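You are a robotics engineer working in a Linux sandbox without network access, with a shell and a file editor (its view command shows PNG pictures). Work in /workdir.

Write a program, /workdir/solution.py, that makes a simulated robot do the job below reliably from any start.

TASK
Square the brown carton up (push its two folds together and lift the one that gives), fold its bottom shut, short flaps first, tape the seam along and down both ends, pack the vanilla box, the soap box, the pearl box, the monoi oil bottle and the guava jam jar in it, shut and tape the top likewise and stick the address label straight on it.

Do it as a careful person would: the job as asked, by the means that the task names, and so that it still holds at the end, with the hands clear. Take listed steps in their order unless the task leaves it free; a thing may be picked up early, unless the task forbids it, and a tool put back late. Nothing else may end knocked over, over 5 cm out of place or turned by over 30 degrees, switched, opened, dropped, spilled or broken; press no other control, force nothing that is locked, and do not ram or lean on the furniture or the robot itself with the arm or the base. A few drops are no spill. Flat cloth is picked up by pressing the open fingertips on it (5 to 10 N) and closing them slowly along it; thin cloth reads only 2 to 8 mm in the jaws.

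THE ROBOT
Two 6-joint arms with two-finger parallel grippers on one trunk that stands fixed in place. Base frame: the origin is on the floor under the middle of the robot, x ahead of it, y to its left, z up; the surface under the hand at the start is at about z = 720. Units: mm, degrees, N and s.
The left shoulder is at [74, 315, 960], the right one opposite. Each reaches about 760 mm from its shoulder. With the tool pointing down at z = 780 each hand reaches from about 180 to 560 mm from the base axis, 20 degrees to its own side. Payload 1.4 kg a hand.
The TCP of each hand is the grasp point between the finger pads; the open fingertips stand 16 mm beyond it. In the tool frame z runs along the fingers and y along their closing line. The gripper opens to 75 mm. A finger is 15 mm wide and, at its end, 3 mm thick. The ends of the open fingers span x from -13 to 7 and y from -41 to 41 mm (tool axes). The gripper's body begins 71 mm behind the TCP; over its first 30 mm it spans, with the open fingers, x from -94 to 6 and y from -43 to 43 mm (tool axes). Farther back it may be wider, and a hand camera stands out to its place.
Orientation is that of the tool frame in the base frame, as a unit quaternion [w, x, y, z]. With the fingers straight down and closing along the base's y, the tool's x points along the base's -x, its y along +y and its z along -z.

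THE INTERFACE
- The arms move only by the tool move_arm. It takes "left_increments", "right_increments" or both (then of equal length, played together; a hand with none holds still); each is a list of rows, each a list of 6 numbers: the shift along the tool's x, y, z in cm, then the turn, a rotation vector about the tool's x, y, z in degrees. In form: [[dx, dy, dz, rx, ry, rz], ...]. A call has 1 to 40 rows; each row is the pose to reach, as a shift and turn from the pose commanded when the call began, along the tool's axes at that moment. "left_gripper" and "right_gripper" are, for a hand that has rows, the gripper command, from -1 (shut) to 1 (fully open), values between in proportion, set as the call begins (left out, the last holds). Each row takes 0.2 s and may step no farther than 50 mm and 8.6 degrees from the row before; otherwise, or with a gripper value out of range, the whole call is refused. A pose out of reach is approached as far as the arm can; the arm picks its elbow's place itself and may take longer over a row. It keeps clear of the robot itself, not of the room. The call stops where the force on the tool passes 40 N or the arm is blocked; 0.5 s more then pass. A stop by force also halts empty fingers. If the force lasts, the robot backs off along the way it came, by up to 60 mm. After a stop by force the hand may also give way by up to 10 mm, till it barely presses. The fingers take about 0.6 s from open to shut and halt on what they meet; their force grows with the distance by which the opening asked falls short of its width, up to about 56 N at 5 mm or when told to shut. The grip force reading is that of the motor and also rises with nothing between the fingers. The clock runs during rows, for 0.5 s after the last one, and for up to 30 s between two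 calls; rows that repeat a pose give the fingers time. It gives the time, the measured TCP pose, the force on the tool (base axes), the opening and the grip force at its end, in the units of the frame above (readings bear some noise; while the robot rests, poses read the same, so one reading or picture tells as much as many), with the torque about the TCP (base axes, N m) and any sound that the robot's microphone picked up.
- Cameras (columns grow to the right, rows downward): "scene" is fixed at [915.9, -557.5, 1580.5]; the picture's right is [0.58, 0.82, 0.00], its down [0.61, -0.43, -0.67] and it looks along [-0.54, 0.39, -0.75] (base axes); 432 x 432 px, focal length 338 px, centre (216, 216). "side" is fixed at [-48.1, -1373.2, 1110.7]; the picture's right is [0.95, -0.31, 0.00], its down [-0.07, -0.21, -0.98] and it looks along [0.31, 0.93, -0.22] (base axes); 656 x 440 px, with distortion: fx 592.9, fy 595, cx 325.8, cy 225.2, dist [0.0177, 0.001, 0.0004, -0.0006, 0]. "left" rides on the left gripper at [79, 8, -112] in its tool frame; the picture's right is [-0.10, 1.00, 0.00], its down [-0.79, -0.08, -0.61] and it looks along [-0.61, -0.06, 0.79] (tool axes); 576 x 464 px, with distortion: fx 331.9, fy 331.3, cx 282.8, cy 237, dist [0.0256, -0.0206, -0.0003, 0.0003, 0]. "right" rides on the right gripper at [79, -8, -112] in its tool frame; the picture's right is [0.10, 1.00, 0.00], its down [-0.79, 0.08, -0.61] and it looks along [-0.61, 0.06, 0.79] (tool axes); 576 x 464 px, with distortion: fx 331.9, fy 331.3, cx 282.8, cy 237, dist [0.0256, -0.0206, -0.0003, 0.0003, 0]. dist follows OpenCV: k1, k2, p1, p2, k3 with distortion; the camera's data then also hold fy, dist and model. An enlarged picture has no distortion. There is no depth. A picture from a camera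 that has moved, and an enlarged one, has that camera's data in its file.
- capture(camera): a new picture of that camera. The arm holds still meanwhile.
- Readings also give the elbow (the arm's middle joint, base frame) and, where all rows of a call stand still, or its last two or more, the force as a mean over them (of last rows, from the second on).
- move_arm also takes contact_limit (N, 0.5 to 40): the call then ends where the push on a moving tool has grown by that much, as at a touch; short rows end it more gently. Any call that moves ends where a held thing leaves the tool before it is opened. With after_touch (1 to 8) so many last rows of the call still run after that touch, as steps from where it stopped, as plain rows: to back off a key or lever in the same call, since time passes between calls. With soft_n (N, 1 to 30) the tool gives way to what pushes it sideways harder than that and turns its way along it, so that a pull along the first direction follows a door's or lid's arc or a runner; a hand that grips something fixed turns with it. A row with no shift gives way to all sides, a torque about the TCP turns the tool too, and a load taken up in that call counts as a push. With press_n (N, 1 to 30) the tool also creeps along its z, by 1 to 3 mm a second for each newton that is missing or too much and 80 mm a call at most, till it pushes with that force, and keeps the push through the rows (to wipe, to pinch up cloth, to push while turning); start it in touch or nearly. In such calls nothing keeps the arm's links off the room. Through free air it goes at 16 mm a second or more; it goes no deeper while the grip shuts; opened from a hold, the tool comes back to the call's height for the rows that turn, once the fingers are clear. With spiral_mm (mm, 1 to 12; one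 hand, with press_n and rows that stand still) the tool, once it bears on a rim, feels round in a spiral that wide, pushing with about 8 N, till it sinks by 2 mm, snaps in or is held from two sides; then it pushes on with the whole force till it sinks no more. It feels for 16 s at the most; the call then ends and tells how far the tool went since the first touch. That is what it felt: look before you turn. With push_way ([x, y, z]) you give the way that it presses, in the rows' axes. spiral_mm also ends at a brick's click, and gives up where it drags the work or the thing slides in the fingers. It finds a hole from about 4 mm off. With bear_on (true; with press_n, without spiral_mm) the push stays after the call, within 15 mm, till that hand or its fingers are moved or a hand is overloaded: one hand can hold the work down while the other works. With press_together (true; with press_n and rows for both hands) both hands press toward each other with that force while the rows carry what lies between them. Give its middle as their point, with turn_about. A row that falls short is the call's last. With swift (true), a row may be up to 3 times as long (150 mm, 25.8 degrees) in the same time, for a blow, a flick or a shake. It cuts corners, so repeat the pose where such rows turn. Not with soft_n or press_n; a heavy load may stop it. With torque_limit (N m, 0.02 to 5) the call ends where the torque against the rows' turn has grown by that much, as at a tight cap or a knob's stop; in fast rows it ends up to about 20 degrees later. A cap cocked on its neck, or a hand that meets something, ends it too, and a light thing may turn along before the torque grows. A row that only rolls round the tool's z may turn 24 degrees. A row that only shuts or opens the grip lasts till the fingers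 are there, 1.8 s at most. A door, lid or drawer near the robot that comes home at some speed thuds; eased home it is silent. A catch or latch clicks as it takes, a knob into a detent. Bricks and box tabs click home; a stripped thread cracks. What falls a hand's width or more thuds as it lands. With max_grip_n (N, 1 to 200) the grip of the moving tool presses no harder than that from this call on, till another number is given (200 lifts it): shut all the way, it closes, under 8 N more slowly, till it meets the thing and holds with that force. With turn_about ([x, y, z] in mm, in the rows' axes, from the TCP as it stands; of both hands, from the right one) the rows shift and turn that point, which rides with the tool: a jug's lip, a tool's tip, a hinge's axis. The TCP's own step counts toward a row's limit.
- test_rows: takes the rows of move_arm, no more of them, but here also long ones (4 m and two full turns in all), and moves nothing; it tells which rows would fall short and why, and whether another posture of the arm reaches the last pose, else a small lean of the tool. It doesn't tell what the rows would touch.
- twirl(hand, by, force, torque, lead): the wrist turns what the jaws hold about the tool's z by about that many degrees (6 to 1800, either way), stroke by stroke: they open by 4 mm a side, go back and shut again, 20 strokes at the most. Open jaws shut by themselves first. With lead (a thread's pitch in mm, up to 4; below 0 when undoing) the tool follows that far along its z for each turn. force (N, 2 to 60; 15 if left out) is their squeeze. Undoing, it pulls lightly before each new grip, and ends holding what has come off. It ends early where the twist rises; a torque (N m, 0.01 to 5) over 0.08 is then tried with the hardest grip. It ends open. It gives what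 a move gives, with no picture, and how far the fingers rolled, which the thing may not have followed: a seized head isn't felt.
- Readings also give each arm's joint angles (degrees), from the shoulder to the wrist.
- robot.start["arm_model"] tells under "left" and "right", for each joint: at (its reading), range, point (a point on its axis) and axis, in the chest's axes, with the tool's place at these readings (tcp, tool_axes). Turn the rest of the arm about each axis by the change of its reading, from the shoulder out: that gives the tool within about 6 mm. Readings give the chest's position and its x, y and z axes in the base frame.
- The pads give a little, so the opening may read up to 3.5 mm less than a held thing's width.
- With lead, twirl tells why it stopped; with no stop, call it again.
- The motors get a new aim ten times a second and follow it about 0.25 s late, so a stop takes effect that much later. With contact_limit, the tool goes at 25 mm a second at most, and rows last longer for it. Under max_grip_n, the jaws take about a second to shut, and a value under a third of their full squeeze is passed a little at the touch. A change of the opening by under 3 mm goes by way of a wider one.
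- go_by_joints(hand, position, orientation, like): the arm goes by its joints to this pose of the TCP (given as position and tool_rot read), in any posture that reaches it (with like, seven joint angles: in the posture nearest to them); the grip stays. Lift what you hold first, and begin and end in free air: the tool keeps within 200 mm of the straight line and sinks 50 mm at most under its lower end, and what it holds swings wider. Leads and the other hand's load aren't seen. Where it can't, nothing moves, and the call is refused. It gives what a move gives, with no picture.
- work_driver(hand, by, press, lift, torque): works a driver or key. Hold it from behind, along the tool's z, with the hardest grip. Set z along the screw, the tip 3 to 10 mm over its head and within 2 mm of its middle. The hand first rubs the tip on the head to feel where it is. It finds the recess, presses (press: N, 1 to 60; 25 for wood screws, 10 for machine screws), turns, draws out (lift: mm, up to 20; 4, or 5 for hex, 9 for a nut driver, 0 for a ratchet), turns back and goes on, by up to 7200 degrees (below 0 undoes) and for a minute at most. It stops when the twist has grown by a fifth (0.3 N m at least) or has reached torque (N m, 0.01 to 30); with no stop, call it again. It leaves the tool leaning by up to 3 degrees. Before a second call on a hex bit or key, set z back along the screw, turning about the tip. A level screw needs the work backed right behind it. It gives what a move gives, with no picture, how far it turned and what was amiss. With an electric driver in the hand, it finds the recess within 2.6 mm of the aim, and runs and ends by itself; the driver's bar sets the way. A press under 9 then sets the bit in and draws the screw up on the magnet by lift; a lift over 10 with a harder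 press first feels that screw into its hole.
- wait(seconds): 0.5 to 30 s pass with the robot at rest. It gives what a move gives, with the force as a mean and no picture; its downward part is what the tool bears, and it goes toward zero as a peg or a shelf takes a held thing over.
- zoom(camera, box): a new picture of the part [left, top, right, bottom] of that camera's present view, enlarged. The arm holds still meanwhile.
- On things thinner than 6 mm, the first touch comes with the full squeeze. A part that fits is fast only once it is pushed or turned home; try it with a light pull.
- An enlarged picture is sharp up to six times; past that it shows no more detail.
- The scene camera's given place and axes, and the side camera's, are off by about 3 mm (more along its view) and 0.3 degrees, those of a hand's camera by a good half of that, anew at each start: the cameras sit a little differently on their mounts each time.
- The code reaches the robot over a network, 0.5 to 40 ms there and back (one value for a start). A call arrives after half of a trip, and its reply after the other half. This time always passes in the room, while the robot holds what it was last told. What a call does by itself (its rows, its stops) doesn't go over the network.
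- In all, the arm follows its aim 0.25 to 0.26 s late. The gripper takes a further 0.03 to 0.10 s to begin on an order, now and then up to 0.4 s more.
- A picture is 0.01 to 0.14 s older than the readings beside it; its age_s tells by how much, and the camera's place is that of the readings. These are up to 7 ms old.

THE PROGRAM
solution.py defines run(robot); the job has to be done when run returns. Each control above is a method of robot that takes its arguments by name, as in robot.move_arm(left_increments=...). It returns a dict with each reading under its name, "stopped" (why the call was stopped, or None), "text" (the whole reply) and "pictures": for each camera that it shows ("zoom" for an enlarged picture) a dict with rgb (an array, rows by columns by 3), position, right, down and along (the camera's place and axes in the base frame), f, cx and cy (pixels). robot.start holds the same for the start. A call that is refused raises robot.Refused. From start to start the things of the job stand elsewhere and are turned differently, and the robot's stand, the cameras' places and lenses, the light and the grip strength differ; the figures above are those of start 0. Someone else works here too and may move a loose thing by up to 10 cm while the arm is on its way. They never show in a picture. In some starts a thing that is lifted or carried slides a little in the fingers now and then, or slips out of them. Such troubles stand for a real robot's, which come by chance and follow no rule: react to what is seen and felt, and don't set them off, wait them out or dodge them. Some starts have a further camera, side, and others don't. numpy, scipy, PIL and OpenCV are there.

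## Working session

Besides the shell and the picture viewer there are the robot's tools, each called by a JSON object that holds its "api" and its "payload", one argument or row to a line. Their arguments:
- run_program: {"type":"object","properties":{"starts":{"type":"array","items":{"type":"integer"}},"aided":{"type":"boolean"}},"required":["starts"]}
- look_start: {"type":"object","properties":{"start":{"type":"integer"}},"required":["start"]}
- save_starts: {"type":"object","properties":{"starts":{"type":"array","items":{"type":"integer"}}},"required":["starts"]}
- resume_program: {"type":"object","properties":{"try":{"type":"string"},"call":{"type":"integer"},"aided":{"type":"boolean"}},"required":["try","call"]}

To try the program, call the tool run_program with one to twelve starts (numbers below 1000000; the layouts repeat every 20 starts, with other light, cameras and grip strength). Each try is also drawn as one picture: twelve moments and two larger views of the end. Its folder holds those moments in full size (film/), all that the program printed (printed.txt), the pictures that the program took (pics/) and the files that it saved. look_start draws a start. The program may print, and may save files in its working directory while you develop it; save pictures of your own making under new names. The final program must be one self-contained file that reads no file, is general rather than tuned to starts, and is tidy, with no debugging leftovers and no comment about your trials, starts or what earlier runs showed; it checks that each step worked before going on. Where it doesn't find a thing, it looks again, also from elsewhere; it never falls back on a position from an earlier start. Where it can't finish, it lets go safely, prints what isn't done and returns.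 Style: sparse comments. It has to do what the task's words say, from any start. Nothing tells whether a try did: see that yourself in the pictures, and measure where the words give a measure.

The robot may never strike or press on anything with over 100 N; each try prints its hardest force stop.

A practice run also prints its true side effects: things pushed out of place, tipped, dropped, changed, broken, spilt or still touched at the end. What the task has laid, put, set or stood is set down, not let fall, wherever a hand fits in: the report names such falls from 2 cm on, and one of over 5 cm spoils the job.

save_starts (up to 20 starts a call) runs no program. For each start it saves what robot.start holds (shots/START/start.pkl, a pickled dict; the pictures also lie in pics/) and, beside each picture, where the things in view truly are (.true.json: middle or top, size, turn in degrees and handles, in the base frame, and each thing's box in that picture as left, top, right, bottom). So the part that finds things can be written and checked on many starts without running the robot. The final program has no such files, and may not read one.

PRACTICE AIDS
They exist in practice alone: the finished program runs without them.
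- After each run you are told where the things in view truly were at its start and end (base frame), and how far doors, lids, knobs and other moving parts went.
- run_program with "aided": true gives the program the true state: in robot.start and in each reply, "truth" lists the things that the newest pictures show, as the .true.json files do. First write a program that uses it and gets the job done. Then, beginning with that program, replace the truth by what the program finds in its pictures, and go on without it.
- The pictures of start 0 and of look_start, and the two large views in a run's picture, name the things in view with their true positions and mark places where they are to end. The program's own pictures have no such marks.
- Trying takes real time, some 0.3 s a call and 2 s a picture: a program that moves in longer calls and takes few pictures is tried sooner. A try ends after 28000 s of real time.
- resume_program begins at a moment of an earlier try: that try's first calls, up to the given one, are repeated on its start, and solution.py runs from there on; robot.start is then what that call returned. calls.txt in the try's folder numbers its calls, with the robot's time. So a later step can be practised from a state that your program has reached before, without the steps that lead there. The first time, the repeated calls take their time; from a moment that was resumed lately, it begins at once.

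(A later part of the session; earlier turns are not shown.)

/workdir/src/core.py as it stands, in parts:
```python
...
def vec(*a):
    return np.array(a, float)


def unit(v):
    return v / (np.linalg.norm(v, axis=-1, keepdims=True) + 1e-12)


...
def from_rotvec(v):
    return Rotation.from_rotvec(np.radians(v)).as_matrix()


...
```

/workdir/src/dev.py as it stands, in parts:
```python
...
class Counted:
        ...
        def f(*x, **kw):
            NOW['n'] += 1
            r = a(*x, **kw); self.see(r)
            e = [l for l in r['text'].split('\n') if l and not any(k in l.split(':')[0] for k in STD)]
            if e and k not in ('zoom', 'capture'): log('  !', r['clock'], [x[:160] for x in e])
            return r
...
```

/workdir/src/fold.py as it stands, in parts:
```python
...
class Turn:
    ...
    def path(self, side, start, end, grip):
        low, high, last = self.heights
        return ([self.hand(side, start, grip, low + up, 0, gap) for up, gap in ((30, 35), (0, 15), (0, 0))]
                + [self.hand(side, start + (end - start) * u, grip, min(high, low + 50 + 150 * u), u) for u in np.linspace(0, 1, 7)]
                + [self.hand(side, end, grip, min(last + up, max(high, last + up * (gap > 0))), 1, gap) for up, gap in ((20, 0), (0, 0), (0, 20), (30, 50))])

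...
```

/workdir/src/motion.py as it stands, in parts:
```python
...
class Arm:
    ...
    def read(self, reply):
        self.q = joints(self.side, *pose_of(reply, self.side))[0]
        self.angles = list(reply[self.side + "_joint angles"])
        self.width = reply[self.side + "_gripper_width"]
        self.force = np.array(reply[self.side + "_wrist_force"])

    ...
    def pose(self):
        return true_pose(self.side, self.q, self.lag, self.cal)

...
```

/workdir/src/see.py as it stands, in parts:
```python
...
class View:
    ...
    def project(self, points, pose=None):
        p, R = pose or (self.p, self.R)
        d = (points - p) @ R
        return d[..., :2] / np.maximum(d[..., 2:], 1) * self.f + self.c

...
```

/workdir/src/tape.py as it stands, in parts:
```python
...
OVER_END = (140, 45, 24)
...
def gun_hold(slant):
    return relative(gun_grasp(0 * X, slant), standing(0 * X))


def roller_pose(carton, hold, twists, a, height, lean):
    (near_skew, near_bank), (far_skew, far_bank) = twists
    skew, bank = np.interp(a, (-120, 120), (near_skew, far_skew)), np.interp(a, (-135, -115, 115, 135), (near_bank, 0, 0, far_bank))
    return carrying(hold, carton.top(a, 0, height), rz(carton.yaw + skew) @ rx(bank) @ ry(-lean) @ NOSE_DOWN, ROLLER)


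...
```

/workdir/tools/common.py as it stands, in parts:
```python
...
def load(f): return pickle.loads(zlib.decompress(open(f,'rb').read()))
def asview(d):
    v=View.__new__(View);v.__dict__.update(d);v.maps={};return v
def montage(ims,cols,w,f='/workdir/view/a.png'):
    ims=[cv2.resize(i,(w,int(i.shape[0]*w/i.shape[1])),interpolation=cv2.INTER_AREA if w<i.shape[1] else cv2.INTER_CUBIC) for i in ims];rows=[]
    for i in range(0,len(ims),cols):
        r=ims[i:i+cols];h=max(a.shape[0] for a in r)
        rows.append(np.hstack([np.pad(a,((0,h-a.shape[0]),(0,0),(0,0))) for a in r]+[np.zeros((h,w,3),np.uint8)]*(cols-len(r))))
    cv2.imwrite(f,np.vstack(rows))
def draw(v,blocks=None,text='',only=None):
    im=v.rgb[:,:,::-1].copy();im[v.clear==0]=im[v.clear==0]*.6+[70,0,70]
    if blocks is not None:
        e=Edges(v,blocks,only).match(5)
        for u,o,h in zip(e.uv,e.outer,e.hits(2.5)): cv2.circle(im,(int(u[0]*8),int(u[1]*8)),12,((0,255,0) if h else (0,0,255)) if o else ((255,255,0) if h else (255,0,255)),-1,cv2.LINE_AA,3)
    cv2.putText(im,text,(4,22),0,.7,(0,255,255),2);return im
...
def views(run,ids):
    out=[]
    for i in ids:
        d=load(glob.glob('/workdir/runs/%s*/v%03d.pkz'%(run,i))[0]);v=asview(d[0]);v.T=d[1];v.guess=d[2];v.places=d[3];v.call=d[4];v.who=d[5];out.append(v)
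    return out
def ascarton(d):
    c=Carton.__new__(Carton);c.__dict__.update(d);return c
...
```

```bash
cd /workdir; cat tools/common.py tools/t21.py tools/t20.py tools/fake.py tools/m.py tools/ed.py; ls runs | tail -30
```

```text
import pickle,json,glob,sys,os,zlib,time
for _f in 'core body motion see carton eyes things work fold tape pack job'.split():
    if os.path.exists(f'/workdir/src/{_f}.py'): exec(compile(open(f'/workdir/src/{_f}.py').read(),_f+'.py','exec'))
np.set_printoptions(precision=1,suppress=True,linewidth=200)
def start(s): return pickle.load(open(f'/workdir/shots/{s}/start.pkl','rb'))
def truth(s):
    T={}
    for c in ['scene','left','right','side']:
        f=f'/workdir/shots/{s}/pics/000_{c}.true.json'
        if os.path.exists(f):
            for t in json.load(open(f))['things']: T.setdefault(t['name'],t)
    return T
def flat(T):
    if 'brown carton' in T: t=T['brown carton'];return vec(*t['centre'][:2],t['yaw']+90)
    t=T['brown carton back wall'];a=t['axis'];yaw=np.degrees(np.arctan2(-a[1],-a[0]))
    return vec(*(vec(*t['centre'])+rz(yaw)@vec(0,170,-10))[:2],yaw)
def load(f): return pickle.loads(zlib.decompress(open(f,'rb').read()))
def asview(d):
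    v=View.__new__(View);v.__dict__.update(d);v.maps={};return v
def montage(ims,cols,w,f='/workdir/view/a.png'):
    ims=[cv2.resize(i,(w,int(i.shape[0]*w/i.shape[1])),interpolation=cv2.INTER_AREA if w<i.shape[1] else cv2.INTER_CUBIC) for i in ims];rows=[]
    for i in range(0,len(ims),cols):
        r=ims[i:i+cols];h=max(a.shape[0] for a in r)
        rows.append(np.hstack([np.pad(a,((0,h-a.shape[0]),(0,0),(0,0))) for a in r]+[np.zeros((h,w,3),np.uint8)]*(cols-len(r))))
    cv2.imwrite(f,np.vstack(rows))
def draw(v,blocks=None,text='',only=None):
    im=v.rgb[:,:,::-1].copy();im[v.clear==0]=im[v.clear==0]*.6+[70,0,70]
    if blocks is not None:
        e=Edges(v,blocks,only).match(5)
        for u,o,h in zip(e.uv,e.outer,e.hits(2.5)): cv2.circle(im,(int(u[0]*8),int(u[1]*8)),12,((0,255,0) if h else (0,0,255)) if o else ((255,255,0) if h else (255,0,255)),-1,cv2.LINE_AA,3)
    cv2.putText(im,text,(4,22),0,.7,(0,255,255),2);return im
GUNS={0:(424,-371,10),1:(374,-421,10),5:(435,-401,17)}
def trueplace(T,name):
    t=T.get({'label':'address label','tape gun':'blue tape gun'}.get(name,name))
    return None if t is None else vec(*t['centre'][:2],t['yaw']+90*(name=='label'))
def drawthing(im,v,name,place,col=(0,255,255)):
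    for sh,pts in KINDS[name].parts: cv2.polylines(im,[cv2.convexHull(np.int32(8*v.project(stood(pts+TABLE*Z,place[None])[0])))],True,col,1,cv2.LINE_AA,3)
def views(run,ids):
    out=[]
    for i in ids:
        d=load(glob.glob('/workdir/runs/%s*/v%03d.pkz'%(run,i))[0]);v=asview(d[0]);v.T=d[1];v.guess=d[2];v.places=d[3];v.call=d[4];v.who=d[5];out.append(v)
    return out
def ascarton(d):
    c=Carton.__new__(Carton);c.__dict__.update(d);return c
def trueflaps(T,c):
    out=np.full(4,np.nan)
    for n,t in T.items():
        if n.endswith('flap') and t['pivot'][2]>c.centre[2]+20:
            d=vec(*t['pivot'])-c.centre;out[np.argmax([unit(d*[1,1,0])@c.outward(k) for k in range(4)])]=t['now']
    return out
def groups(run):
    V=views(run,sorted(int(f[-7:-4]) for f in glob.glob('/workdir/runs/%s*/v*.pkz'%run)));G=[]
    for v in V:
        if 'see_carton' not in v.who or 'look' in v.who: continue
        if v.name=='scene':G.append([v])
        elif G:G[-1].append(v)
    return G
import sys;sys.argv=sys.argv[:1];__name__='x';exec(open('tools/t20.py').read())
g=setup(0)
def show(side,path):
    for p in path:
        q,sp=g.arm[side].joints(*p);print(side[0],I(p[0]),'q',I(q),'spare %.0f'%sp,'m %.0f'%g.arm[side].margin(*p))
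def part(i,nh=0):
    for n,k in(('upper',6),('fore',7),('wrist',4),('motor',2),('palm',len(PALM)-1),('cam',1),('finger',2*len(FINGER))):
        if i<k:return n+str(i)
        i-=k
    return 'held'
def why(s,paths,width=0,skip=("carton","table"),alone=False,also=(),held=NOTHING):
    out=[]
    for side,path in paths.items():
        P=stack(path);m=s.arm[side].margin(*P);k=m.argmin();q,sp=s.arm[side].joints(*path[k]);out.append((2.5*m[k],'reach %s#%d q%s sp%d'%(side[0],k,I(q),sp)))
        B=s.arm[side].balls(P,each(width,side),held if side==list(paths)[-1] else NOTHING)
        named=[(n,b) for n,bs in s.blocks.items() if n not in skip for b in bs]+[('also%d'%i,b) for i,b in enumerate(also)]
        for n,b in named:
            d=block_gap(B[:,6:,None,:],[b]);k,i=np.unravel_index(d.argmin(),d.shape);out.append((d.min(),'%s %s#%d %s'%(n,side[0],k,part(i+6))))
        d=B[:,6:19+len(PALM),2]-B[:,6:19+len(PALM),3]-TABLE;out.append((d.min(),'table'))
    return ' | '.join('%d %s'%o for o in sorted(out)[:3])
def restore(run,k):
    import types
    sys.modules['sol']=M=types.ModuleType('sol')
    for n in ('Arm','Carton','View'):setattr(M,n,globals()[n])
    st,now,T=load('/workdir/runs/%s/ck%02d.pkz'%(run,k));h=setup(int(run.split('start')[1])%20);h.__dict__.update(st);h.T=T
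    for s,a in h.arm.items():h.robot.pose[s]=a.told
    return h
"""offline feasibility: t20.py layouts [verbose]"""
exec(open('tools/common.py').read());exec(open('tools/fake.py').read())
import traceback
KN=pickle.load(open('tools/known.pkl','rb')) if os.path.exists('tools/known.pkl') else {}
V=len(sys.argv)>2
gapes=lambda *a:True
class G(Packer):
    def take(s,r):
        Packer.take(s,r)
        for a in s.arm.values():a.q=a.motor(*a.aim)+BACKLASH*a.lag
        return r
    def see_carton(s,*a,**k): s.note_carton(s.carton);return 0
    def see_thing(s,*a): return True
    def see_gun(s,*a): return 1
    def taped(s): s.home();return True
    def shoot(s,*a): pass
    def zoom(s,*a): pass
    def grip(s,side,w,f=200):
        s.robot.hold[side]=s.expect if w==0 else 0;s.expect=3
        return Packer.grip(s,side,w,f)
    def pick(s,side,name,plan,opening,width,force): s.expect=width;return Packer.pick(s,side,name,plan,opening,width,force)
    def drag(s,place,lift): s.out.append('drag'+I(place)+':%d'%s.plan_drag(place)[1]);Packer.drag(s,place,lift)
    def slide_flat(s,*a): s.out.append('slide'+I(a));Packer.slide_flat(s,*a)
    def restage(s,*a): Packer.restage(s,*a);s.out.append('restage '+a[1][:4]+I(s.places[a[1]]));return True
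    def choose(s,*a,**k):
        s.depth+=1;r=Packer.choose(s,*a,**k);s.depth-=1
        if s.depth==0 and (V or r[1]<5) and not any(f.name in('short_room','slot_room','tape_room','plan_turn') for f in traceback.extract_stack()):
            t='%s%s:%d'%(traceback.extract_stack()[-2].name.replace('plan_',''),'('+','.join(x[0] if isinstance(x,str) else str(x).replace(' ','') if isinstance(x,tuple) else '%d'%x for x in r[0])+')',r[1])
            if t not in s.out and (V or traceback.extract_stack()[-3].name not in('short_room','slot_room','<lambda>','<genexpr>','make_room')):s.out.append(t)
        return r
    def move(s,left=None,right=None,**k):
        r=Packer.move(s,left,right,**k)
        for n,p in(('left',left),('right',right)):
            if p is not None:
                m=s.arm[n].margin(*stack(p if isinstance(p,list) else [p])).min()
                if m<0:s.out.append('REACH %s %s %d'%([f.name for f in traceback.extract_stack() if f.name not in('go','move')][-1],n[0],m))
        who=[f.name for f in traceback.extract_stack() if f.name not in('go','move')][-1]
        for n,p in(('left',left),('right',right)):
            if p is not None:
                d=block_gap(s.arm[n].balls(s.arm[n].told)[6:],s.blocks['robot'])
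                if d<2:s.out.append('BODY %s %s %d'%(who,n[0],d))
        g=gap(s.left.balls(s.left.told),s.right.balls(s.right.told))
        if g<25:s.out.append('CGAP %s %d'%(who,g))
        g=gap(s.left.balls(s.left.aim),s.right.balls(s.right.aim))
        if g<33:s.out.append('GAP %s %d'%([f.name for f in traceback.extract_stack() if f.name not in('go','move')][-1],g))
        return r
def I(v): return ','.join('%d'%round(x) for x in np.ravel(v))
def setup(n):
    g=G(Fake(n));g.depth=0;g.expect=3;g.out=[];T=truth(n);v=g.masked(g.scene)
    g.edge=table_edge(v);g.note_carton(Carton(flat(T)))
    k=KN.get(n,{})
    g.blocks['poster']=k.get('poster') or poster_blocks(poster_foot([v],vec(g.edge+390,g.carton.floor(0,-60,0)[1],0)))
    for name in KINDS:
        p=k.get(name,trueplace(T,name))
        if p is None:
            p,q=find([v],name,vec(g.edge+210,g.carton.floor(0,-60,0)[1]+(370 if name not in('tape gun','vanilla box') else -400),0),(220,260,180));g.out.append('?'+name[:4]+I(p)+' %.2f'%q)
        g.note(name,p)
    g.gun_rest=g.places["tape gun"];g.home();return g
if __name__=='__main__':
  for n in eval(sys.argv[1]):
    g=setup(n);t0=time.time();print('#',n,'edge %d'%g.edge,I(g.carton.place),*g.out)
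    for st in STEPS[1:]:
        g.out=[];t=time.time()
        try: getattr(g,st)()
        except Trouble as e: print('  ',st,'TROUBLE',e,*g.out);break
        if V or g.out or time.time()-t>20: print('  ',st,I(g.carton.place),'cpu%d'%(time.time()-t),*g.out)
    print('   t%d calls %d cpu %d'%(g.robot.t,g.robot.n,time.time()-t0),flush=True)
"""Kinematic stand-in for the robot; the pictures are blank."""
class Fake:
    class Refused(Exception): pass
    def __init__(s,n):
        s.start=start(n);s.pose={k:pose_of(s.start,k) for k in SIGN};s.w={k:75 for k in SIGN};s.t=0;s.n=0;s.trace=[];s.hold={k:0 for k in SIGN}
    def reply(s):
        r=dict(text='',stopped=None,clock=s.t);s.n+=1
        for k,(p,R) in s.pose.items():
            x,y,z,w=Rotation.from_matrix(R).as_quat();r.update({k+'_joint angles':[0]*7,k+'_position':p,k+'_tool_rot':[w,x,y,z],k+'_gripper_width':max(s.w[k],s.hold[k]),k+'_wrist_force':[0,0,0]})
        return r
    def wait(s,seconds): s.t+=seconds;return s.reply()
    def move_arm(s,**a):
        for k in SIGN:
            if k+'_increments' in a:
                rows=np.array(a[k+'_increments']);p,R=s.pose[k];s.pose[k]=p+R@rows[-1,:3]*10,R@from_rotvec(rows[-1,3:])
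                assert len(rows)<=40
                if k+'_gripper' in a: s.w[k]=(a[k+'_gripper']+1)*37.5
        s.t+=.2*len(rows)+.5;return s.reply()
    def capture(s,camera): s.t+=0;return dict(pictures={camera:s.start['pictures'][camera]})
    def zoom(s,camera,box): return dict(pictures={'zoom':s.start['pictures'][camera]})
#!/usr/bin/env python3
"""montage: m.py RUN(or 'last') pattern cols width [slice]"""
import sys,glob,cv2,numpy as np,os
run=sys.argv[1]
run=sorted(glob.glob('/workdir/runs/*'))[-1] if run=='last' else sorted(glob.glob(f'/workdir/runs/{run}*'))[-1]
fs=[]
for pat in sys.argv[2].split(','): fs+=sorted(glob.glob(f'{run}/{pat}'))
fs=[f for f in fs if f.endswith(('.png','.jpg'))]
cols=int(sys.argv[3]);w=int(sys.argv[4])
if len(sys.argv)>5: fs=eval('fs['+sys.argv[5]+']') if ':' in sys.argv[5] else [fs[i] for i in eval('['+sys.argv[5]+']')]
ims=[]
if not fs: cv2.imwrite("/workdir/view/a.png",np.zeros((8,8,3),np.uint8));sys.exit("no pictures")
for f in fs:
    im=cv2.imread(f);h=int(im.shape[0]*w/im.shape[1])
    im=cv2.resize(im,(w,h),interpolation=cv2.INTER_AREA if w<im.shape[1] else cv2.INTER_CUBIC)
    cv2.putText(im,os.path.basename(f)[:-4],(3,14),0,0.45,(0,255,255),1);ims.append(im)
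rows=[]
for i in range(0,len(ims),cols):
    r=ims[i:i+cols];h=max(a.shape[0] for a in r)
    r=[np.pad(a,((0,h-a.shape[0]),(0,0),(0,0))) for a in r]+[np.zeros((h,w,3),np.uint8)]*(cols-len(r))
    rows.append(np.hstack(r))
cv2.imwrite('/workdir/view/a.png',np.vstack(rows));print(run,len(fs),np.vstack(rows).shape)
def sub(f,a,b,n=1):
    f='/workdir/src/'+f+'.py';s=open(f).read(); assert a in s,(f,a); open(f,'w').write(s.replace(a,b,n))
def cut(f,a,b,new=''):
    """replace from a up to (not including) b"""
    f='/workdir/src/'+f+'.py';s=open(f).read(); i=s.index(a); j=s.index(b,i+1) if b else len(s); open(f,'w').write(s[:i]+new+s[j:])
045_start0
046_start0
047_start0
048_start0
049_start0
050_start0
051_start0
052_start0
053_start0
054_start0
055_start0
056_start0
057_start0
058_start0
059_start0
059_start1
059_start2
059_start3
059_start4
059_start5
060_start1
060_start10
060_start11
060_start12
060_start2
060_start3
060_start5
060_start6
060_start7
060_start8
```

```bash
cd /workdir; grep -n -A28 '== 2 stand_up' runs/060_start3/log.txt | cut -c1-200; grep -A24 '== 2 stand_up' runs/060_start5/log.txt | cut -c1-200
```

```text
73:== 2 stand_up
74-  choose approach/plan ['465', '0', '10'] 20
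75-m85 t166 arrive/travel r e0,0,1 F-4,2,-1 
76-m86 t172 arrive/travel l e0,1,0 F1,0,1 
77-  SAW v34 85 lying [ 496.3 -110.9    3.8] w94 0,-2,-2,0 2,0,1,1 off 1 
78-m90 t174 turn_carton/follow l e1,1,2 F0,1,2 r e0,0,3 F-2,0,2 
79-m91 t175 turn_carton/settle l e0,-1,0 F0,1,2 r e3,-2,-2 F-3,1,0 
80-m92 t175 turn_carton/settle r e-4,1,-7 F4,-3,-1 
81-m93 t176 turn_carton/follow l e1,1,1 F-2,2,1 r e-6,0,-7 F1,-2,0 rw=92
82-m94 t178 turn_carton/follow l e-1,-3,2 F-1,11,1 r e-9,4,-6 F3,-10,-1 brow=496,-107,722,-87,0
83-m95 t179 turn_carton/follow l e-4,-3,-9 F2,7,-4 r e-5,6,-3 F0,-9,-2 brow=493,-103,768,-84,4 rw=85
84-m96 t181 turn_carton/follow l e-7,-6,-9 F-1,9,-4 r e-1,4,-1 F0,-9,-1 brow=466,-87,802,-81,17
85-m97 t182 turn_carton/follow l e-6,-6,-9 F-2,9,-3 r e-2,3,0 F4,-10,0 brow=439,-73,827,-81,32
86-m98 t183 turn_carton/follow l e0,-7,1 F-5,9,-1 r e1,1,1 F-2,-10,-2 brow=424,-60,848,-80,45 rw=88
87-m99 t184 turn_carton/follow l e2,-7,1 F-2,8,0 r e-2,1,-2 F-2,-9,-1 brow=402,-44,865,-81,59
88-m100 t185 turn_carton/follow l e2,-6,-1 F-6,8,-2 r e0,2,3 F-2,-9,-1 brow=391,-28,892,-79,74
89-m101 t186 turn_carton/follow l e2,-5,-1 F-6,7,-1 r e-2,2,4 F-1,-10,-1 brow=385,-11,920,-78,90
90-m102 t188 turn_carton/follow l e2,-6,-1 F-1,8,0 r e-3,2,1 F2,-9,0 brow=383,-10,880,-78,89
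91-m103 t189 turn_carton/follow l e1,-10,1 F-2,8,1 r e-5,8,3 F2,-7,0 brow=403,13,864,-67,89 rw=60
92-m104 t190 turn_carton/follow l e2,-3,-2 F-1,-1,0 r e-3,1,0 F-2,1,0 brow=401,9,861,-67,90 rw=63
93-m105 t191 turn_carton/follow l e1,-1,-10 F2,0,-1 r e-3,2,0 F-4,1,0 
94-m107 t199 arrive/travel l e1,1,-1 F0,0,-2 
95-m109 t202 arrive/travel r e1,-2,-4 F-2,-2,-1 
96-m111 t204 home/travel l e2,0,-1 F0,0,0 
97-m112 t207 home/travel r e0,1,0 F-1,3,-2 
98-m114 t223 arrive/travel l e0,1,-1 F-1,2,-1 
99-m116 t227 home/travel l e-1,1,-1 F0,-1,-1 
100-m117 t229 arrive/travel r e-1,1,-2 F1,-1,0 
101-m119 t231 home/travel r e1,0,0 F-1,2,-1 
== 2 stand_up
  choose approach/plan ['398', '0', '0'] 16
m82 t178 arrive/travel r e-1,-1,0 F1,-1,1 
m83 t181 arrive/travel l e0,0,2 F2,1,1 
  SAW v32 91 lying [425.7 -47.3   0.5] w93 1,-1,-1,-1 1,0,-3,-1 off 3 
m87 t183 turn_carton/follow l e-1,-1,2 F0,0,1 r e-2,-1,0 F0,-1,1 
m88 t184 turn_carton/settle l e1,-1,-1 F-3,0,1 r e2,0,-1 F0,1,0 
m89 t185 turn_carton/settle r e-1,0,-1 F1,-2,1 
m90 t186 turn_carton/follow l e1,2,-2 F-2,1,1 r e-1,-1,1 F1,-2,0 rw=90
m91 t187 turn_carton/follow l e2,-2,-1 F-2,10,0 r e-2,1,1 F0,-11,2 
m92 t189 turn_carton/follow l e1,-1,-5 F0,11,-2 r e-2,1,-1 F1,-10,-3 brow=425,-47,769,-90,1
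m93 t190 turn_carton/follow l e1,-2,-4 F0,9,-2 r e-1,1,2 F-1,-9,-2 brow=398,-40,801,-89,15
m94 t191 turn_carton/follow l e-1,-2,-4 F1,8,-2 r e-1,1,1 F0,-9,-2 brow=370,-31,823,-89,30
m95 t192 turn_carton/follow l e-1,-2,-3 F-1,8,-2 r e1,1,2 F-1,-10,-1 brow=349,-23,841,-89,44
m96 t194 turn_carton/follow l e3,-3,-1 F-1,9,-2 r e1,1,2 F-2,-8,-1 brow=332,-15,864,-90,59
m97 t195 turn_carton/follow l e2,-3,-2 F2,8,0 r e2,1,1 F-2,-8,0 brow=319,-7,888,-89,74
m98 t196 turn_carton/follow l e-1,-3,-3 F0,9,-2 r e2,1,1 F-4,-8,0 brow=312,1,916,-89,89 rw=87
m99 t197 turn_carton/follow l e1,-3,2 F1,8,1 r e1,1,0 F-1,-9,0 brow=313,2,881,-91,89
m100 t199 turn_carton/follow l e0,-1,2 F0,10,1 r e0,2,5 F1,-11,2 brow=311,2,865,-90,90 rw=89
m101 t200 turn_carton/follow l e-1,1,-2 F-2,0,-1 r e1,1,0 F-1,1,0 brow=310,1,861,-90,90
m102 t201 turn_carton/follow l e1,-1,-3 F2,0,-1 r e-2,1,-5 F-1,2,0 
m104 t204 arrive/travel l e1,-1,0 F1,-1,1 
m106 t213 arrive/travel r e0,0,-1 F-1,-2,-2 
m108 t216 home/travel r e-4,1,0 F-1,1,-1 
m109 t218 home/travel l e-2,-1,-2 F-1,-2,-3 
```

```bash
cd /workdir; ls runs/060_start3/film runs/060_start3/pics | head -80 | tr '\n' ' '; python3 tools/m.py 060_start3 'film/*' 4 450 '6:12'
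```

```text
runs/060_start3/film: 00_0s.png 01_12s.png 02_26s.png 03_46s.png 04_73s.png 05_89s.png 06_102s.png 07_115s.png 08_158s.png 09_186s.png 10_223s.png 11_250s.png  runs/060_start3/pics: 000_left.json 000_left.png 000_right.json 000_right.png 000_scene.json 000_scene.png 000_side.json 000_side.png 003_zoom.json 003_zoom.png 004_zoom.json 004_zoom.png 006_zoom.json 006_zoom.png 008_left.json 008_left.png 011_left.json 011_left.png 013_left.json 013_left.png 016_left.json 016_left.png 018_left.json 018_left.png 020_left.json 020_left.png 022_left.json 022_left.png 026_right.json 026_right.png 029_right.json 029_right.png 032_right.json 032_right.png 034_right.json 034_right.png 036_right.json 036_right.png 039_right.json 039_right.png 041_right.json 041_right.png 043_zoom.json 043_zoom.png 046_left.json 046_left.png 048_left.json 048_left.png 050_zoom.json 050_zoom.png 053_right.json 053_right.png 055_right.json 055_right.png 057_zoom.json 057_zoom.png 060_right.json 060_right.png 062_right.json 062_right.png 065_right.json 065_right.png 069_zoom.json 069_zoom.png 070_left.json /workdir/runs/060_start3 6 (562, 1800, 3)
```

View /workdir/view/a.png

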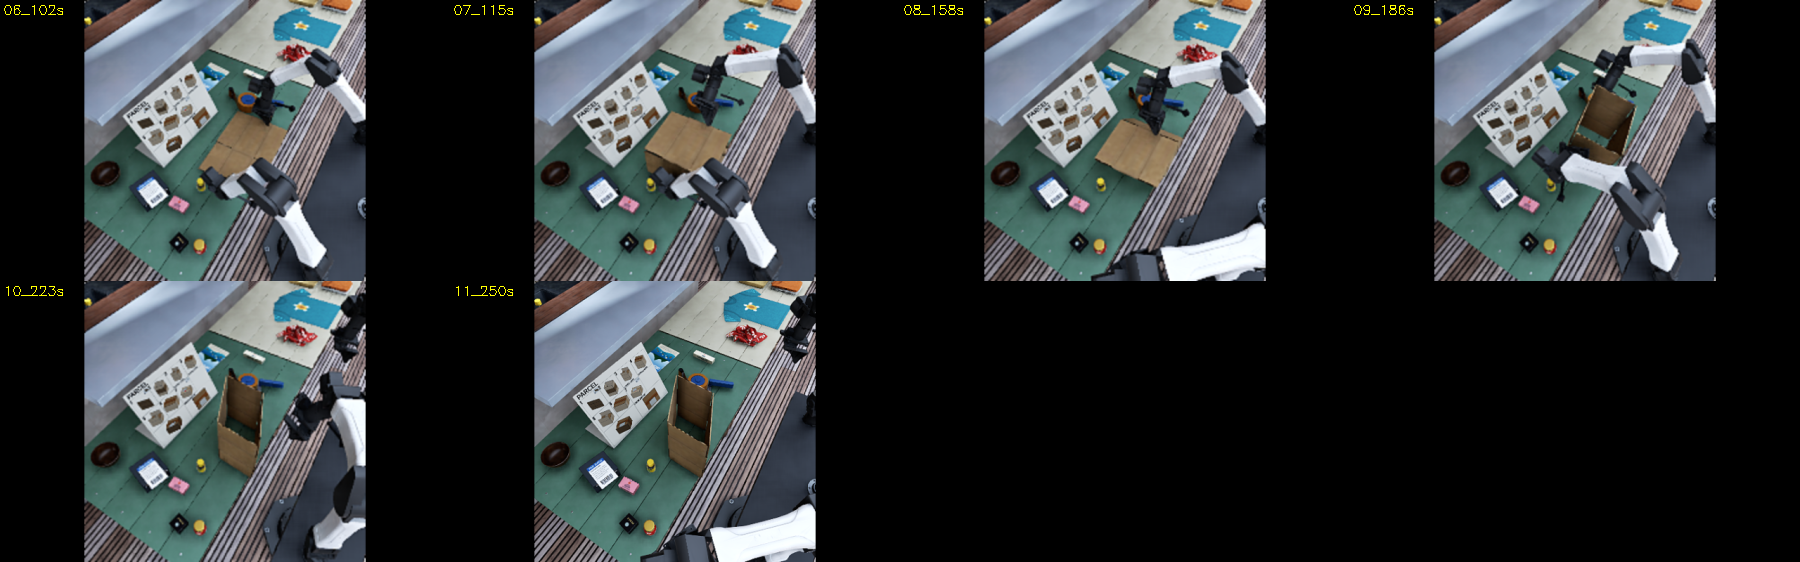

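```bash
cd /workdir; for r in runs/0{28,29,30,31,32,33,34,35,36,51,52,53}*; do echo $r $(ls $r/pics | grep right.png | tr '\n' ' ' | cut -c1-200); done; grep -n 'see_gun\|find_held' runs/059_start4/log.txt | head; grep -n '==' runs/059_start4/log.txt runs/059_start0/log.txt | grep ck
```

```text
runs/028_start0
runs/029_start0
runs/030_start0
runs/031_start0 148_right.png
runs/032_start0
runs/033_start0
runs/034_start0
runs/035_start0
runs/036_start0
runs/051_start0 206_right.png 223_right.png 241_right.png 256_right.png 273_right.png 291_right.png 310_right.png
runs/052_start0 207_right.png 247_right.png
runs/053_start0 207_right.png 256_right.png
223:  see_gun 0.20 -34,16,40 0,-3,0
243:  see_gun 0.19 -37,18,42 0,-3,0
263:  see_gun 0.19 -39,14,36 0,-3,0
284:  see_gun 0.19 -33,18,41 0,-3,0
306:  see_gun 0.20 -48,12,37 1,-3,0
393:  see_gun 0.21 -27,16,41 0,3,0
runs/059_start4/log.txt:40:== ck01 call 50 t80 cpu 23 23:50:41
runs/059_start4/log.txt:102:== ck02 call 103 t224 cpu 8 23:53:07
runs/059_start4/log.txt:121:== ck03 call 119 t251 cpu 2 23:53:47
runs/059_start4/log.txt:147:== ck04 call 145 t306 cpu 6 23:55:34
runs/059_start4/log.txt:166:== ck05 call 160 t333 cpu 3 23:56:18
runs/059_start4/log.txt:447:== ck06 call 386 t716 cpu 32 00:05:40
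runs/059_start0/log.txt:38:== ck01 call 48 t78 cpu 22 23:51:19
runs/059_start0/log.txt:74:== ck02 call 79 t154 cpu 3 23:52:38
runs/059_start0/log.txt:92:== ck03 call 94 t179 cpu 2 23:53:12
runs/059_start0/log.txt:118:== ck04 call 119 t225 cpu 5 23:54:45
runs/059_start0/log.txt:137:== ck05 call 134 t252 cpu 3 23:55:35
runs/059_start0/log.txt:252:== ck06 call 222 t409 cpu 15 23:59:07
runs/059_start0/log.txt:271:== ck07 call 239 t440 cpu 2 23:59:53
runs/059_start0/log.txt:272:== 7 pack_all
runs/059_start0/log.txt:421:== ck08 call 374 t637 cpu 11 00:03:29
runs/059_start0/log.txt:439:== ck09 call 388 t653 cpu 1 00:03:49
runs/059_start0/log.txt:463:== ck10 call 411 t700 cpu 6 00:05:17
runs/059_start0/log.txt:482:== ck11 call 426 t741 cpu 18 00:06:12
```

```bash
cd /workdir; python3 - <<'E'
exec(open('tools/common.py').read())
ims=[cv2.imread('runs/031_start0/pics/148_right.png')]
for n in (223,224): pass
fs=sorted(glob.glob('runs/059_start4/pics/*.png'));print([os.path.basename(f)[:-4] for f in fs][45:100])
V=[v for v in views('059_start4',range(40,75)) if 'see_gun' in v.who][:2]+[v for v in views('059_start0',range(35,60)) if 'see_gun' in v.who][:2]
print([(v.id,v.name) for v in V])
ims+=[draw(v) for v in V]
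montage(ims,3,600)
E
sed -n 200,330p runs/059_start4/log.txt | cut -c1-170 | head -60
```

```text
['171_left', '172_right', '175_zoom', '176_right', '187_zoom', '188_right', '191_zoom', '192_left', '193_right', '220_zoom', '221_left', '229_zoom', '230_left', '233_right', '240_left', '241_zoom', '250_right', '260_left', '261_zoom', '269_right', '280_left', '281_zoom', '292_right', '301_left', '302_zoom', '312_right', '323_left', '324_zoom', '360_zoom', '362_right', '363_zoom', '366_zoom', '367_left', '375_zoom', '376_left', '378_right', '389_left', '390_zoom', '425_zoom', '427_right', '428_zoom', '431_zoom', '432_left', '433_right', '444_zoom', '447_left', '450_right', '452_zoom', '454_left', '456_right', '459_zoom', '461_left', '465_right', '467_zoom']
[(56, 'left'), (57, 'scene'), (51, 'left'), (52, 'scene')]
  fit_carton share 0.97 doubt 0.3
  SAW v52 legs [437.5 -92.8   3.4] w92 53,89,53,92 1,0,3,0 off 4 
m191 t393 seal/shut_long l e-1,-2,-4 F0,-4,1 w75 
m192 t394 seal/shut_long/settle l e-2,2,-2 F0,3,-3 w75 
m193 t394 seal/shut_long/settle l e3,-1,3 F-1,0,-1 w75 
m194 t396 seal/shut_long l e3,0,2 F1,-2,1 w75 
m195 t397 seal/shut_long l e-1,2,-2 F0,-1,4 w75 bbf=65 btf=0 fbf=62
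m196 t398 seal/shut_long l e-7,7,-11 F0,0,8 w66 bbf=88 fbf=82
m197 t399 seal/shut_long l e-6,3,-6 F0,-1,15 w58 bbf=90 fbf=89
  fit_carton share 0.72 doubt 0.3
  fit_carton share 0.72 doubt 0.3
  SAW v54 legs [437.1 -94.8   3.3] w92 86,97,87,97 1,0,1,-1 off 2 
  choose seal/tape/fetch_gun/plan_slant ['28'] 20
m200 t403 /tape/fetch_gun/pick/arrive/travel r e1,5,1 F0,0,2 w50 
  find tape gun [ 526.1 -422.3   11.2] 0.51 v[55]
m202 t404 seal/tape/fetch_gun/pick r e0,0,0 F-4,1,0 w50 
m203 t405 seal/tape/fetch_gun/pick r e0,1,-1 F-1,0,2 w50 
  grip right 22.0
m205 t408 seal/tape/fetch_gun/pick r e1,-1,-4 F1,0,-6 w22 blue=525,-422,785,10,1
m206 t410 seal/tape/fetch_gun/pick r e0,0,-4 F2,-1,-5 w22 blue=524,-421,845,10,1
  choose seal/tape/fetch_gun/plan_roller [(5, 0)] 27
  choose seal/tape/fetch_gun/plan_roller [(-5, 0)] 22
m207 t415 seal/tape/fetch_gun/travel r e0,-1,-4 F-3,0,-5 w22 blue=565,-87,1106,-2,90
  see_gun 0.20 -34,16,40 0,-3,0
m210 t422 l/tape/fetch_gun/put/arrive/travel r e0,-1,3 F0,0,-3 w22 blue=518,-421,847,10,3
m211 t424 seal/tape/fetch_gun/put r e-3,1,1 F1,1,-3 w22 blue=515,-420,765,10,3
m212 t425 al/tape/fetch_gun/put/lower/settle r e0,0,0 F-2,1,-4 w22 blue=518,-420,765,10,3
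m213 t426 seal/tape/fetch_gun/put/lower r e1,-1,7 F-2,1,6 w21 blue=520,-421,750,10,2
m215 t429 seal/tape/fetch_gun/put r e3,1,-4 F3,-2,-1 w49 
  choose seal/tape/fetch_gun/plan_slant ['28'] 20
m216 t430 /tape/fetch_gun/pick/arrive/travel r e0,-1,2 F-3,1,0 w49 
  find tape gun [ 519.1 -421.7   11.7] 0.46 v[58]
m218 t432 seal/tape/fetch_gun/pick r e0,0,-1 F-2,0,1 w49 
m219 t432 seal/tape/fetch_gun/pick/settle r e1,0,0 F-1,0,0 w49 
m220 t434 seal/tape/fetch_gun/pick r e-1,1,1 F1,0,2 w49 
m221 t434 seal/tape/fetch_gun/pick/settle r e2,1,1 F0,0,1 w49 
m222 t435 seal/tape/fetch_gun/pick/settle r e-2,-1,-1 F-2,0,1 w49 
  grip right 21.7
m224 t438 seal/tape/fetch_gun/pick r e-2,-2,-6 F2,0,-7 w21 blue=519,-422,784,11,1
m225 t439 seal/tape/fetch_gun/pick r e1,-3,-6 F0,0,-6 w21 blue=523,-423,845,11,0
  choose seal/tape/fetch_gun/plan_roller [(5, 0)] 27
  choose seal/tape/fetch_gun/plan_roller [(-5, 0)] 22
m226 t445 seal/tape/fetch_gun/travel r e-1,-1,-2 F2,-1,-4 w21 blue=564,-90,1106,-3,89
  see_gun 0.19 -37,18,42 0,-3,0
m229 t452 l/tape/fetch_gun/put/arrive/travel r e1,-1,0 F1,-1,-3 w21 blue=520,-424,846,10,3
m230 t453 seal/tape/fetch_gun/put r e-1,1,0 F1,0,-2 w21 blue=517,-423,766,10,3
m231 t455 seal/tape/fetch_gun/put/lower r e-11,1,5 F-2,0,7 w21 blue=509,-422,749,9,1
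m233 t458 seal/tape/fetch_gun/put r e0,2,-4 F3,-1,-2 w50 
  choose seal/tape/fetch_gun/plan_slant ['28'] 20
m234 t459 /tape/fetch_gun/pick/arrive/travel r e0,-2,2 F-2,0,0 w50 
  find tape gun [ 510.5 -423.    10.8] 0.51 v[61]
m236 t461 seal/tape/fetch_gun/pick r e-3,-1,-2 F-2,1,0 w50 
m237 t461 seal/tape/fetch_gun/pick/settle r e4,-1,1 F0,0,0 w50 
m238 t462 seal/tape/fetch_gun/pick/settle r e-3,4,-3 F2,-1,-1 w50 
m239 t463 seal/tape/fetch_gun/pick r e-4,4,-1 F0,0,0 w50 
m240 t464 seal/tape/fetch_gun/pick/settle r e3,-1,0 F-2,1,2 w50 
m241 t465 seal/tape/fetch_gun/pick/settle r e-3,3,-5 F-1,0,0 w50 
  grip right 22.0
m243 t468 seal/tape/fetch_gun/pick r e-1,0,0 F0,0,-6 w22 blue=509,-421,792,10,1
m244 t469 seal/tape/fetch_gun/pick r e0,0,-3 F0,0,-6 w22 blue=509,-421,850,10,1
```

View /workdir/view/a.png

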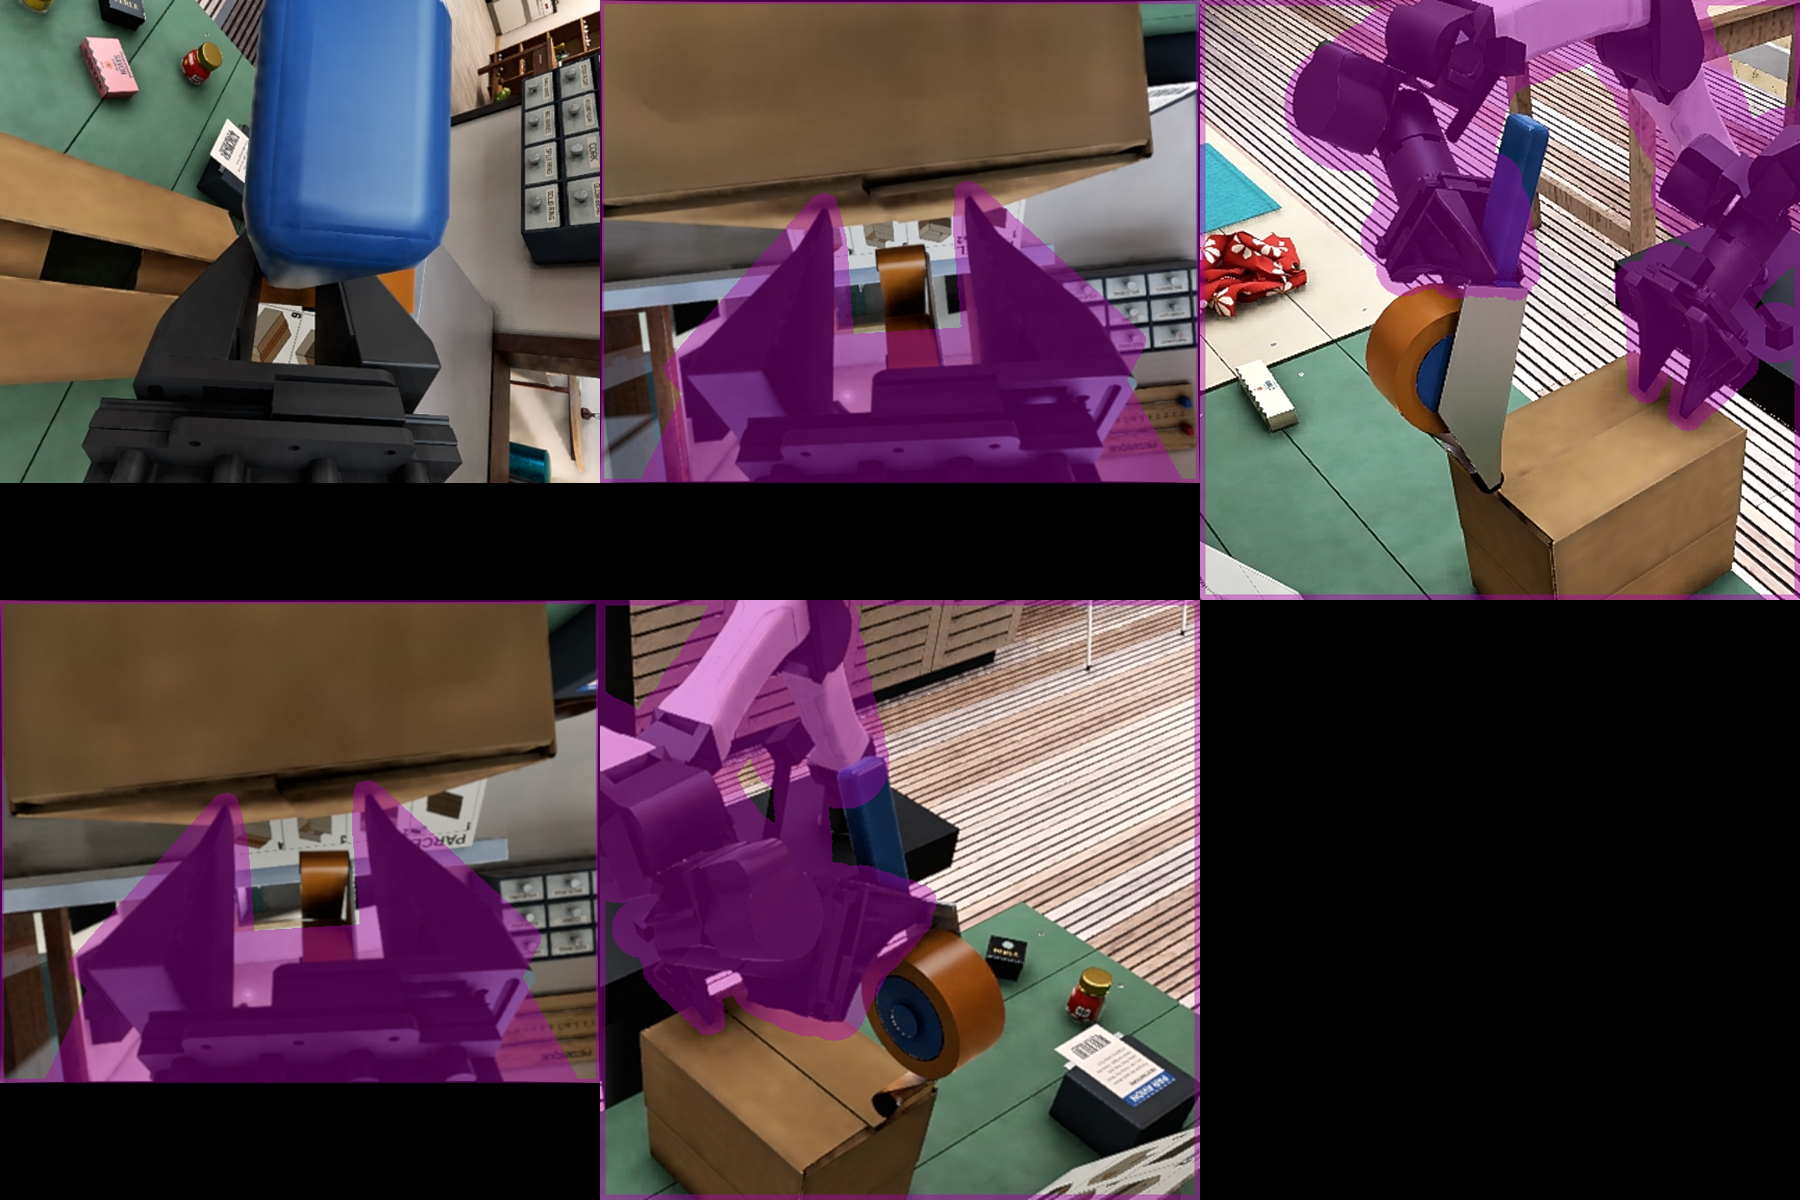

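```bash
cd /workdir; cat > tools/t30.py <<'E'
exec(open('tools/common.py').read())
S=[]
for run in sorted(glob.glob('runs/05[2-9]_start*')):
    r=os.path.basename(run)
    ids=sorted(int(f[-7:-4]) for f in glob.glob(run+'/v*.pkz'))
    V=[]
    for i in ids:
        d=load(run+'/v%03d.pkz'%i)
        if 'see_gun' in d[5]: v=asview(d[0]);v.T=d[1];v.guess=d[2];v.call=d[4];V.append(v)
    for a,b in zip(V[::2],V[1::2]): S.append((r,a,b))
print([(r,a.id) for r,a,b in S])
print(S[-1][2].T['blue tape gun'])
pickle.dump([(r,a.__dict__,b.__dict__) for r,a,b in S],open('tools/gunviews.pkl','wb'))
E
python3 tools/t30.py; head -c 600 runs/059_start4/calls.txt; sed -n 238,243p runs/059_start4/calls.txt | cut -c1-400; cat runs/059_start4/pics/241_zoom.json | head -c 700
```

```text
[('052_start0', 51), ('053_start0', 51), ('054_start0', 51), ('056_start0', 51), ('057_start0', 51), ('059_start0', 51), ('059_start4', 56), ('059_start4', 59), ('059_start4', 62), ('059_start4', 65), ('059_start4', 68), ('059_start4', 78)]
{'name': 'blue tape gun', 'centre': [562.0, -101.0, 1108.0], 'size': [307.0, 125.0, 58.0], 'yaw': 14.0, 'tilt': 97, 'foot_top_z': [941.0, 1276.0], 'handles': [[509.0, -109.0, 1187.0]], 'n': 350}
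1 2.1 s move_arm
2 4.5 s move_arm
3 4.5 s zoom
4 5.5 s zoom
5 5.8 s zoom
6 9.4 s move_arm
7 9.4 s capture
8 12.5 s move_arm
9 12.5 s capture
10 17.9 s move_arm
11 17.9 s capture
12 20.0 s move_arm
13 20.0 s capture
14 21.4 s move_arm
15 21.4 s capture
16 23.0 s move_arm
17 23.0 s capture
18 24.2 s move_arm
19 24.2 s capture
20 27.7 s move_arm
21 30.4 s move_arm
22 30.4 s capture
23 33.5 s move_arm
24 33.5 s capture
25 38.6 s move_arm
26 38.6 s capture
27 41.0 s move_arm
28 41.0 s capture
29 43.3 s move_arm
30 43.3 s capture
31 47.1 s move_arm
32 47.1 s capture
33 49.0 s move_arm
34 49.0 s capt238 462.5 s move_arm
239 463.6 s move_arm
240 464.3 s move_arm
241 465.1 s move_arm
242 466.7 s move_arm
243 468.0 s move_arm
{"position": [882.7, 544.3, 1549.0], "right": [-0.786, 0.6182, 0.0], "down": [0.4484, 0.5701, -0.6884], "along": [-0.4256, -0.5411, -0.7253], "f": 732.3, "cx": 320.7, "cy": 407.5, "age_s": 0.097}
```

```bash
cd /workdir; cat > tools/t31.py <<'E'
exec(open('tools/common.py').read())
S=[(r,asview(a),asview(b)) for r,a,b in pickle.load(open('tools/gunviews.pkl','rb'))]
HP=vec(-86.5,-17,29)
def nominal(b):
    c=ascarton(b.guess);hold=gun_hold(28);pose=roller_pose(c,hold,((5,0),(-5,0)),*OVER_END);return (pose[0]-3*Z,pose[1]),hold
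def gunpose(pose,hold): return pose[0]+pose[1]@hold[0],pose[1]@hold[1]
def truepose(b):
    t=b.T['blue tape gun'];p,R=gunpose(*nominal(b));c,h=vec(*t['centre']),vec(*t['handles'][0])
    d=unit(h-c);d0=unit(R@(HP-vec(0,0,29)));ax=np.cross(d0,d);R=from_rotvec(np.degrees(ax))@R
    return c-R@vec(0,0,29),R
if __name__=='__main__':
  ims=[]
  for r,a,b in S:
    t=b.T['blue tape gun'];p,R=gunpose(*nominal(b));print(r,t['centre'],t['handles'],t['yaw'],t['tilt'],'local handle',R.T@(vec(*t['handles'][0])-vec(*t['centre'])),'nominal',p+R@vec(0,0,29))
  r,a,b=S[7];p,R=truepose(b);im=cv2.resize(b.rgb[:,:,::-1],None,fx=2,fy=2,interpolation=cv2.INTER_CUBIC)
  for x in range(-40,171,20):
    for y in range(-80,61,20):
        u=(b.project(p+R@vec(x,y,0))+.5)*2;cv2.circle(im,(int(u[0]),int(u[1])),3 if x and y else 5,(0,0,255) if x%100 else (0,255,0),-1)
  print(im.shape);cv2.imwrite('view/a.png',im[100:1150,200:1000])
E
python3 tools/t31.py
```

```text
052_start0 [540.0, -82.0, 1114.0] [[482.0, -86.0, 1189.0]] 4.0 90 local handle [-92.1 -22.5   4. ] nominal [ 555.8  -78.4 1110.3]
053_start0 [556.0, -97.0, 1116.0] [[504.0, -107.0, 1195.0]] 16.0 97 local handle [-93.3 -15.4  10. ] nominal [ 555.8  -78.4 1110.3]
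054_start0 [554.0, -96.0, 1116.0] [[502.0, -106.0, 1195.0]] 17.0 97 local handle [-93.3 -15.4  10. ] nominal [ 555.8  -78.4 1110.3]
056_start0 [556.0, -96.0, 1118.0] [[503.0, -106.0, 1196.0]] 16.0 97 local handle [-92.8 -16.7  10. ] nominal [ 555.8  -78.4 1110.3]
057_start0 [555.0, -96.0, 1120.0] [[502.0, -106.0, 1199.0]] 17.0 97 local handle [-93.7 -16.3  10. ] nominal [ 555.8  -78.4 1110.3]
059_start0 [548.0, -89.0, 1117.0] [[496.0, -96.0, 1196.0]] 11.0 95 local handle [-93.3 -15.3   7.8] nominal [ 549.5  -93.2 1110.3]
059_start4 [565.0, -87.0, 1106.0] [[513.0, -86.0, 1186.0]] -2.0 90 local handle [-94.2 -15.    0.5] nominal [ 565.4  -86.3 1110.3]
059_start4 [564.0, -90.0, 1106.0] [[512.0, -88.0, 1186.0]] -3.0 89 local handle [-94.2 -15.   -0.5] nominal [ 565.4  -86.3 1110.3]
059_start4 [566.0, -87.0, 1109.0] [[516.0, -86.0, 1189.0]] -1.0 90 local handle [-93.4 -13.1   0.5] nominal [ 565.4  -86.3 1110.3]
059_start4 [562.0, -84.0, 1102.0] [[510.0, -81.0, 1182.0]] -4.0 89 local handle [-94.3 -15.   -1.5] nominal [ 565.4  -86.3 1110.3]
059_start4 [569.0, -84.0, 1103.0] [[517.0, -82.0, 1182.0]] -2.0 90 local handle [-93.3 -15.4  -0.5] nominal [ 565.4  -86.3 1110.3]
059_start4 [562.0, -101.0, 1108.0] [[509.0, -109.0, 1187.0]] 14.0 97 local handle [-93.6 -16.1   9.5] nominal [ 565.5  -88.  1110.3]
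(864, 864, 3)
```

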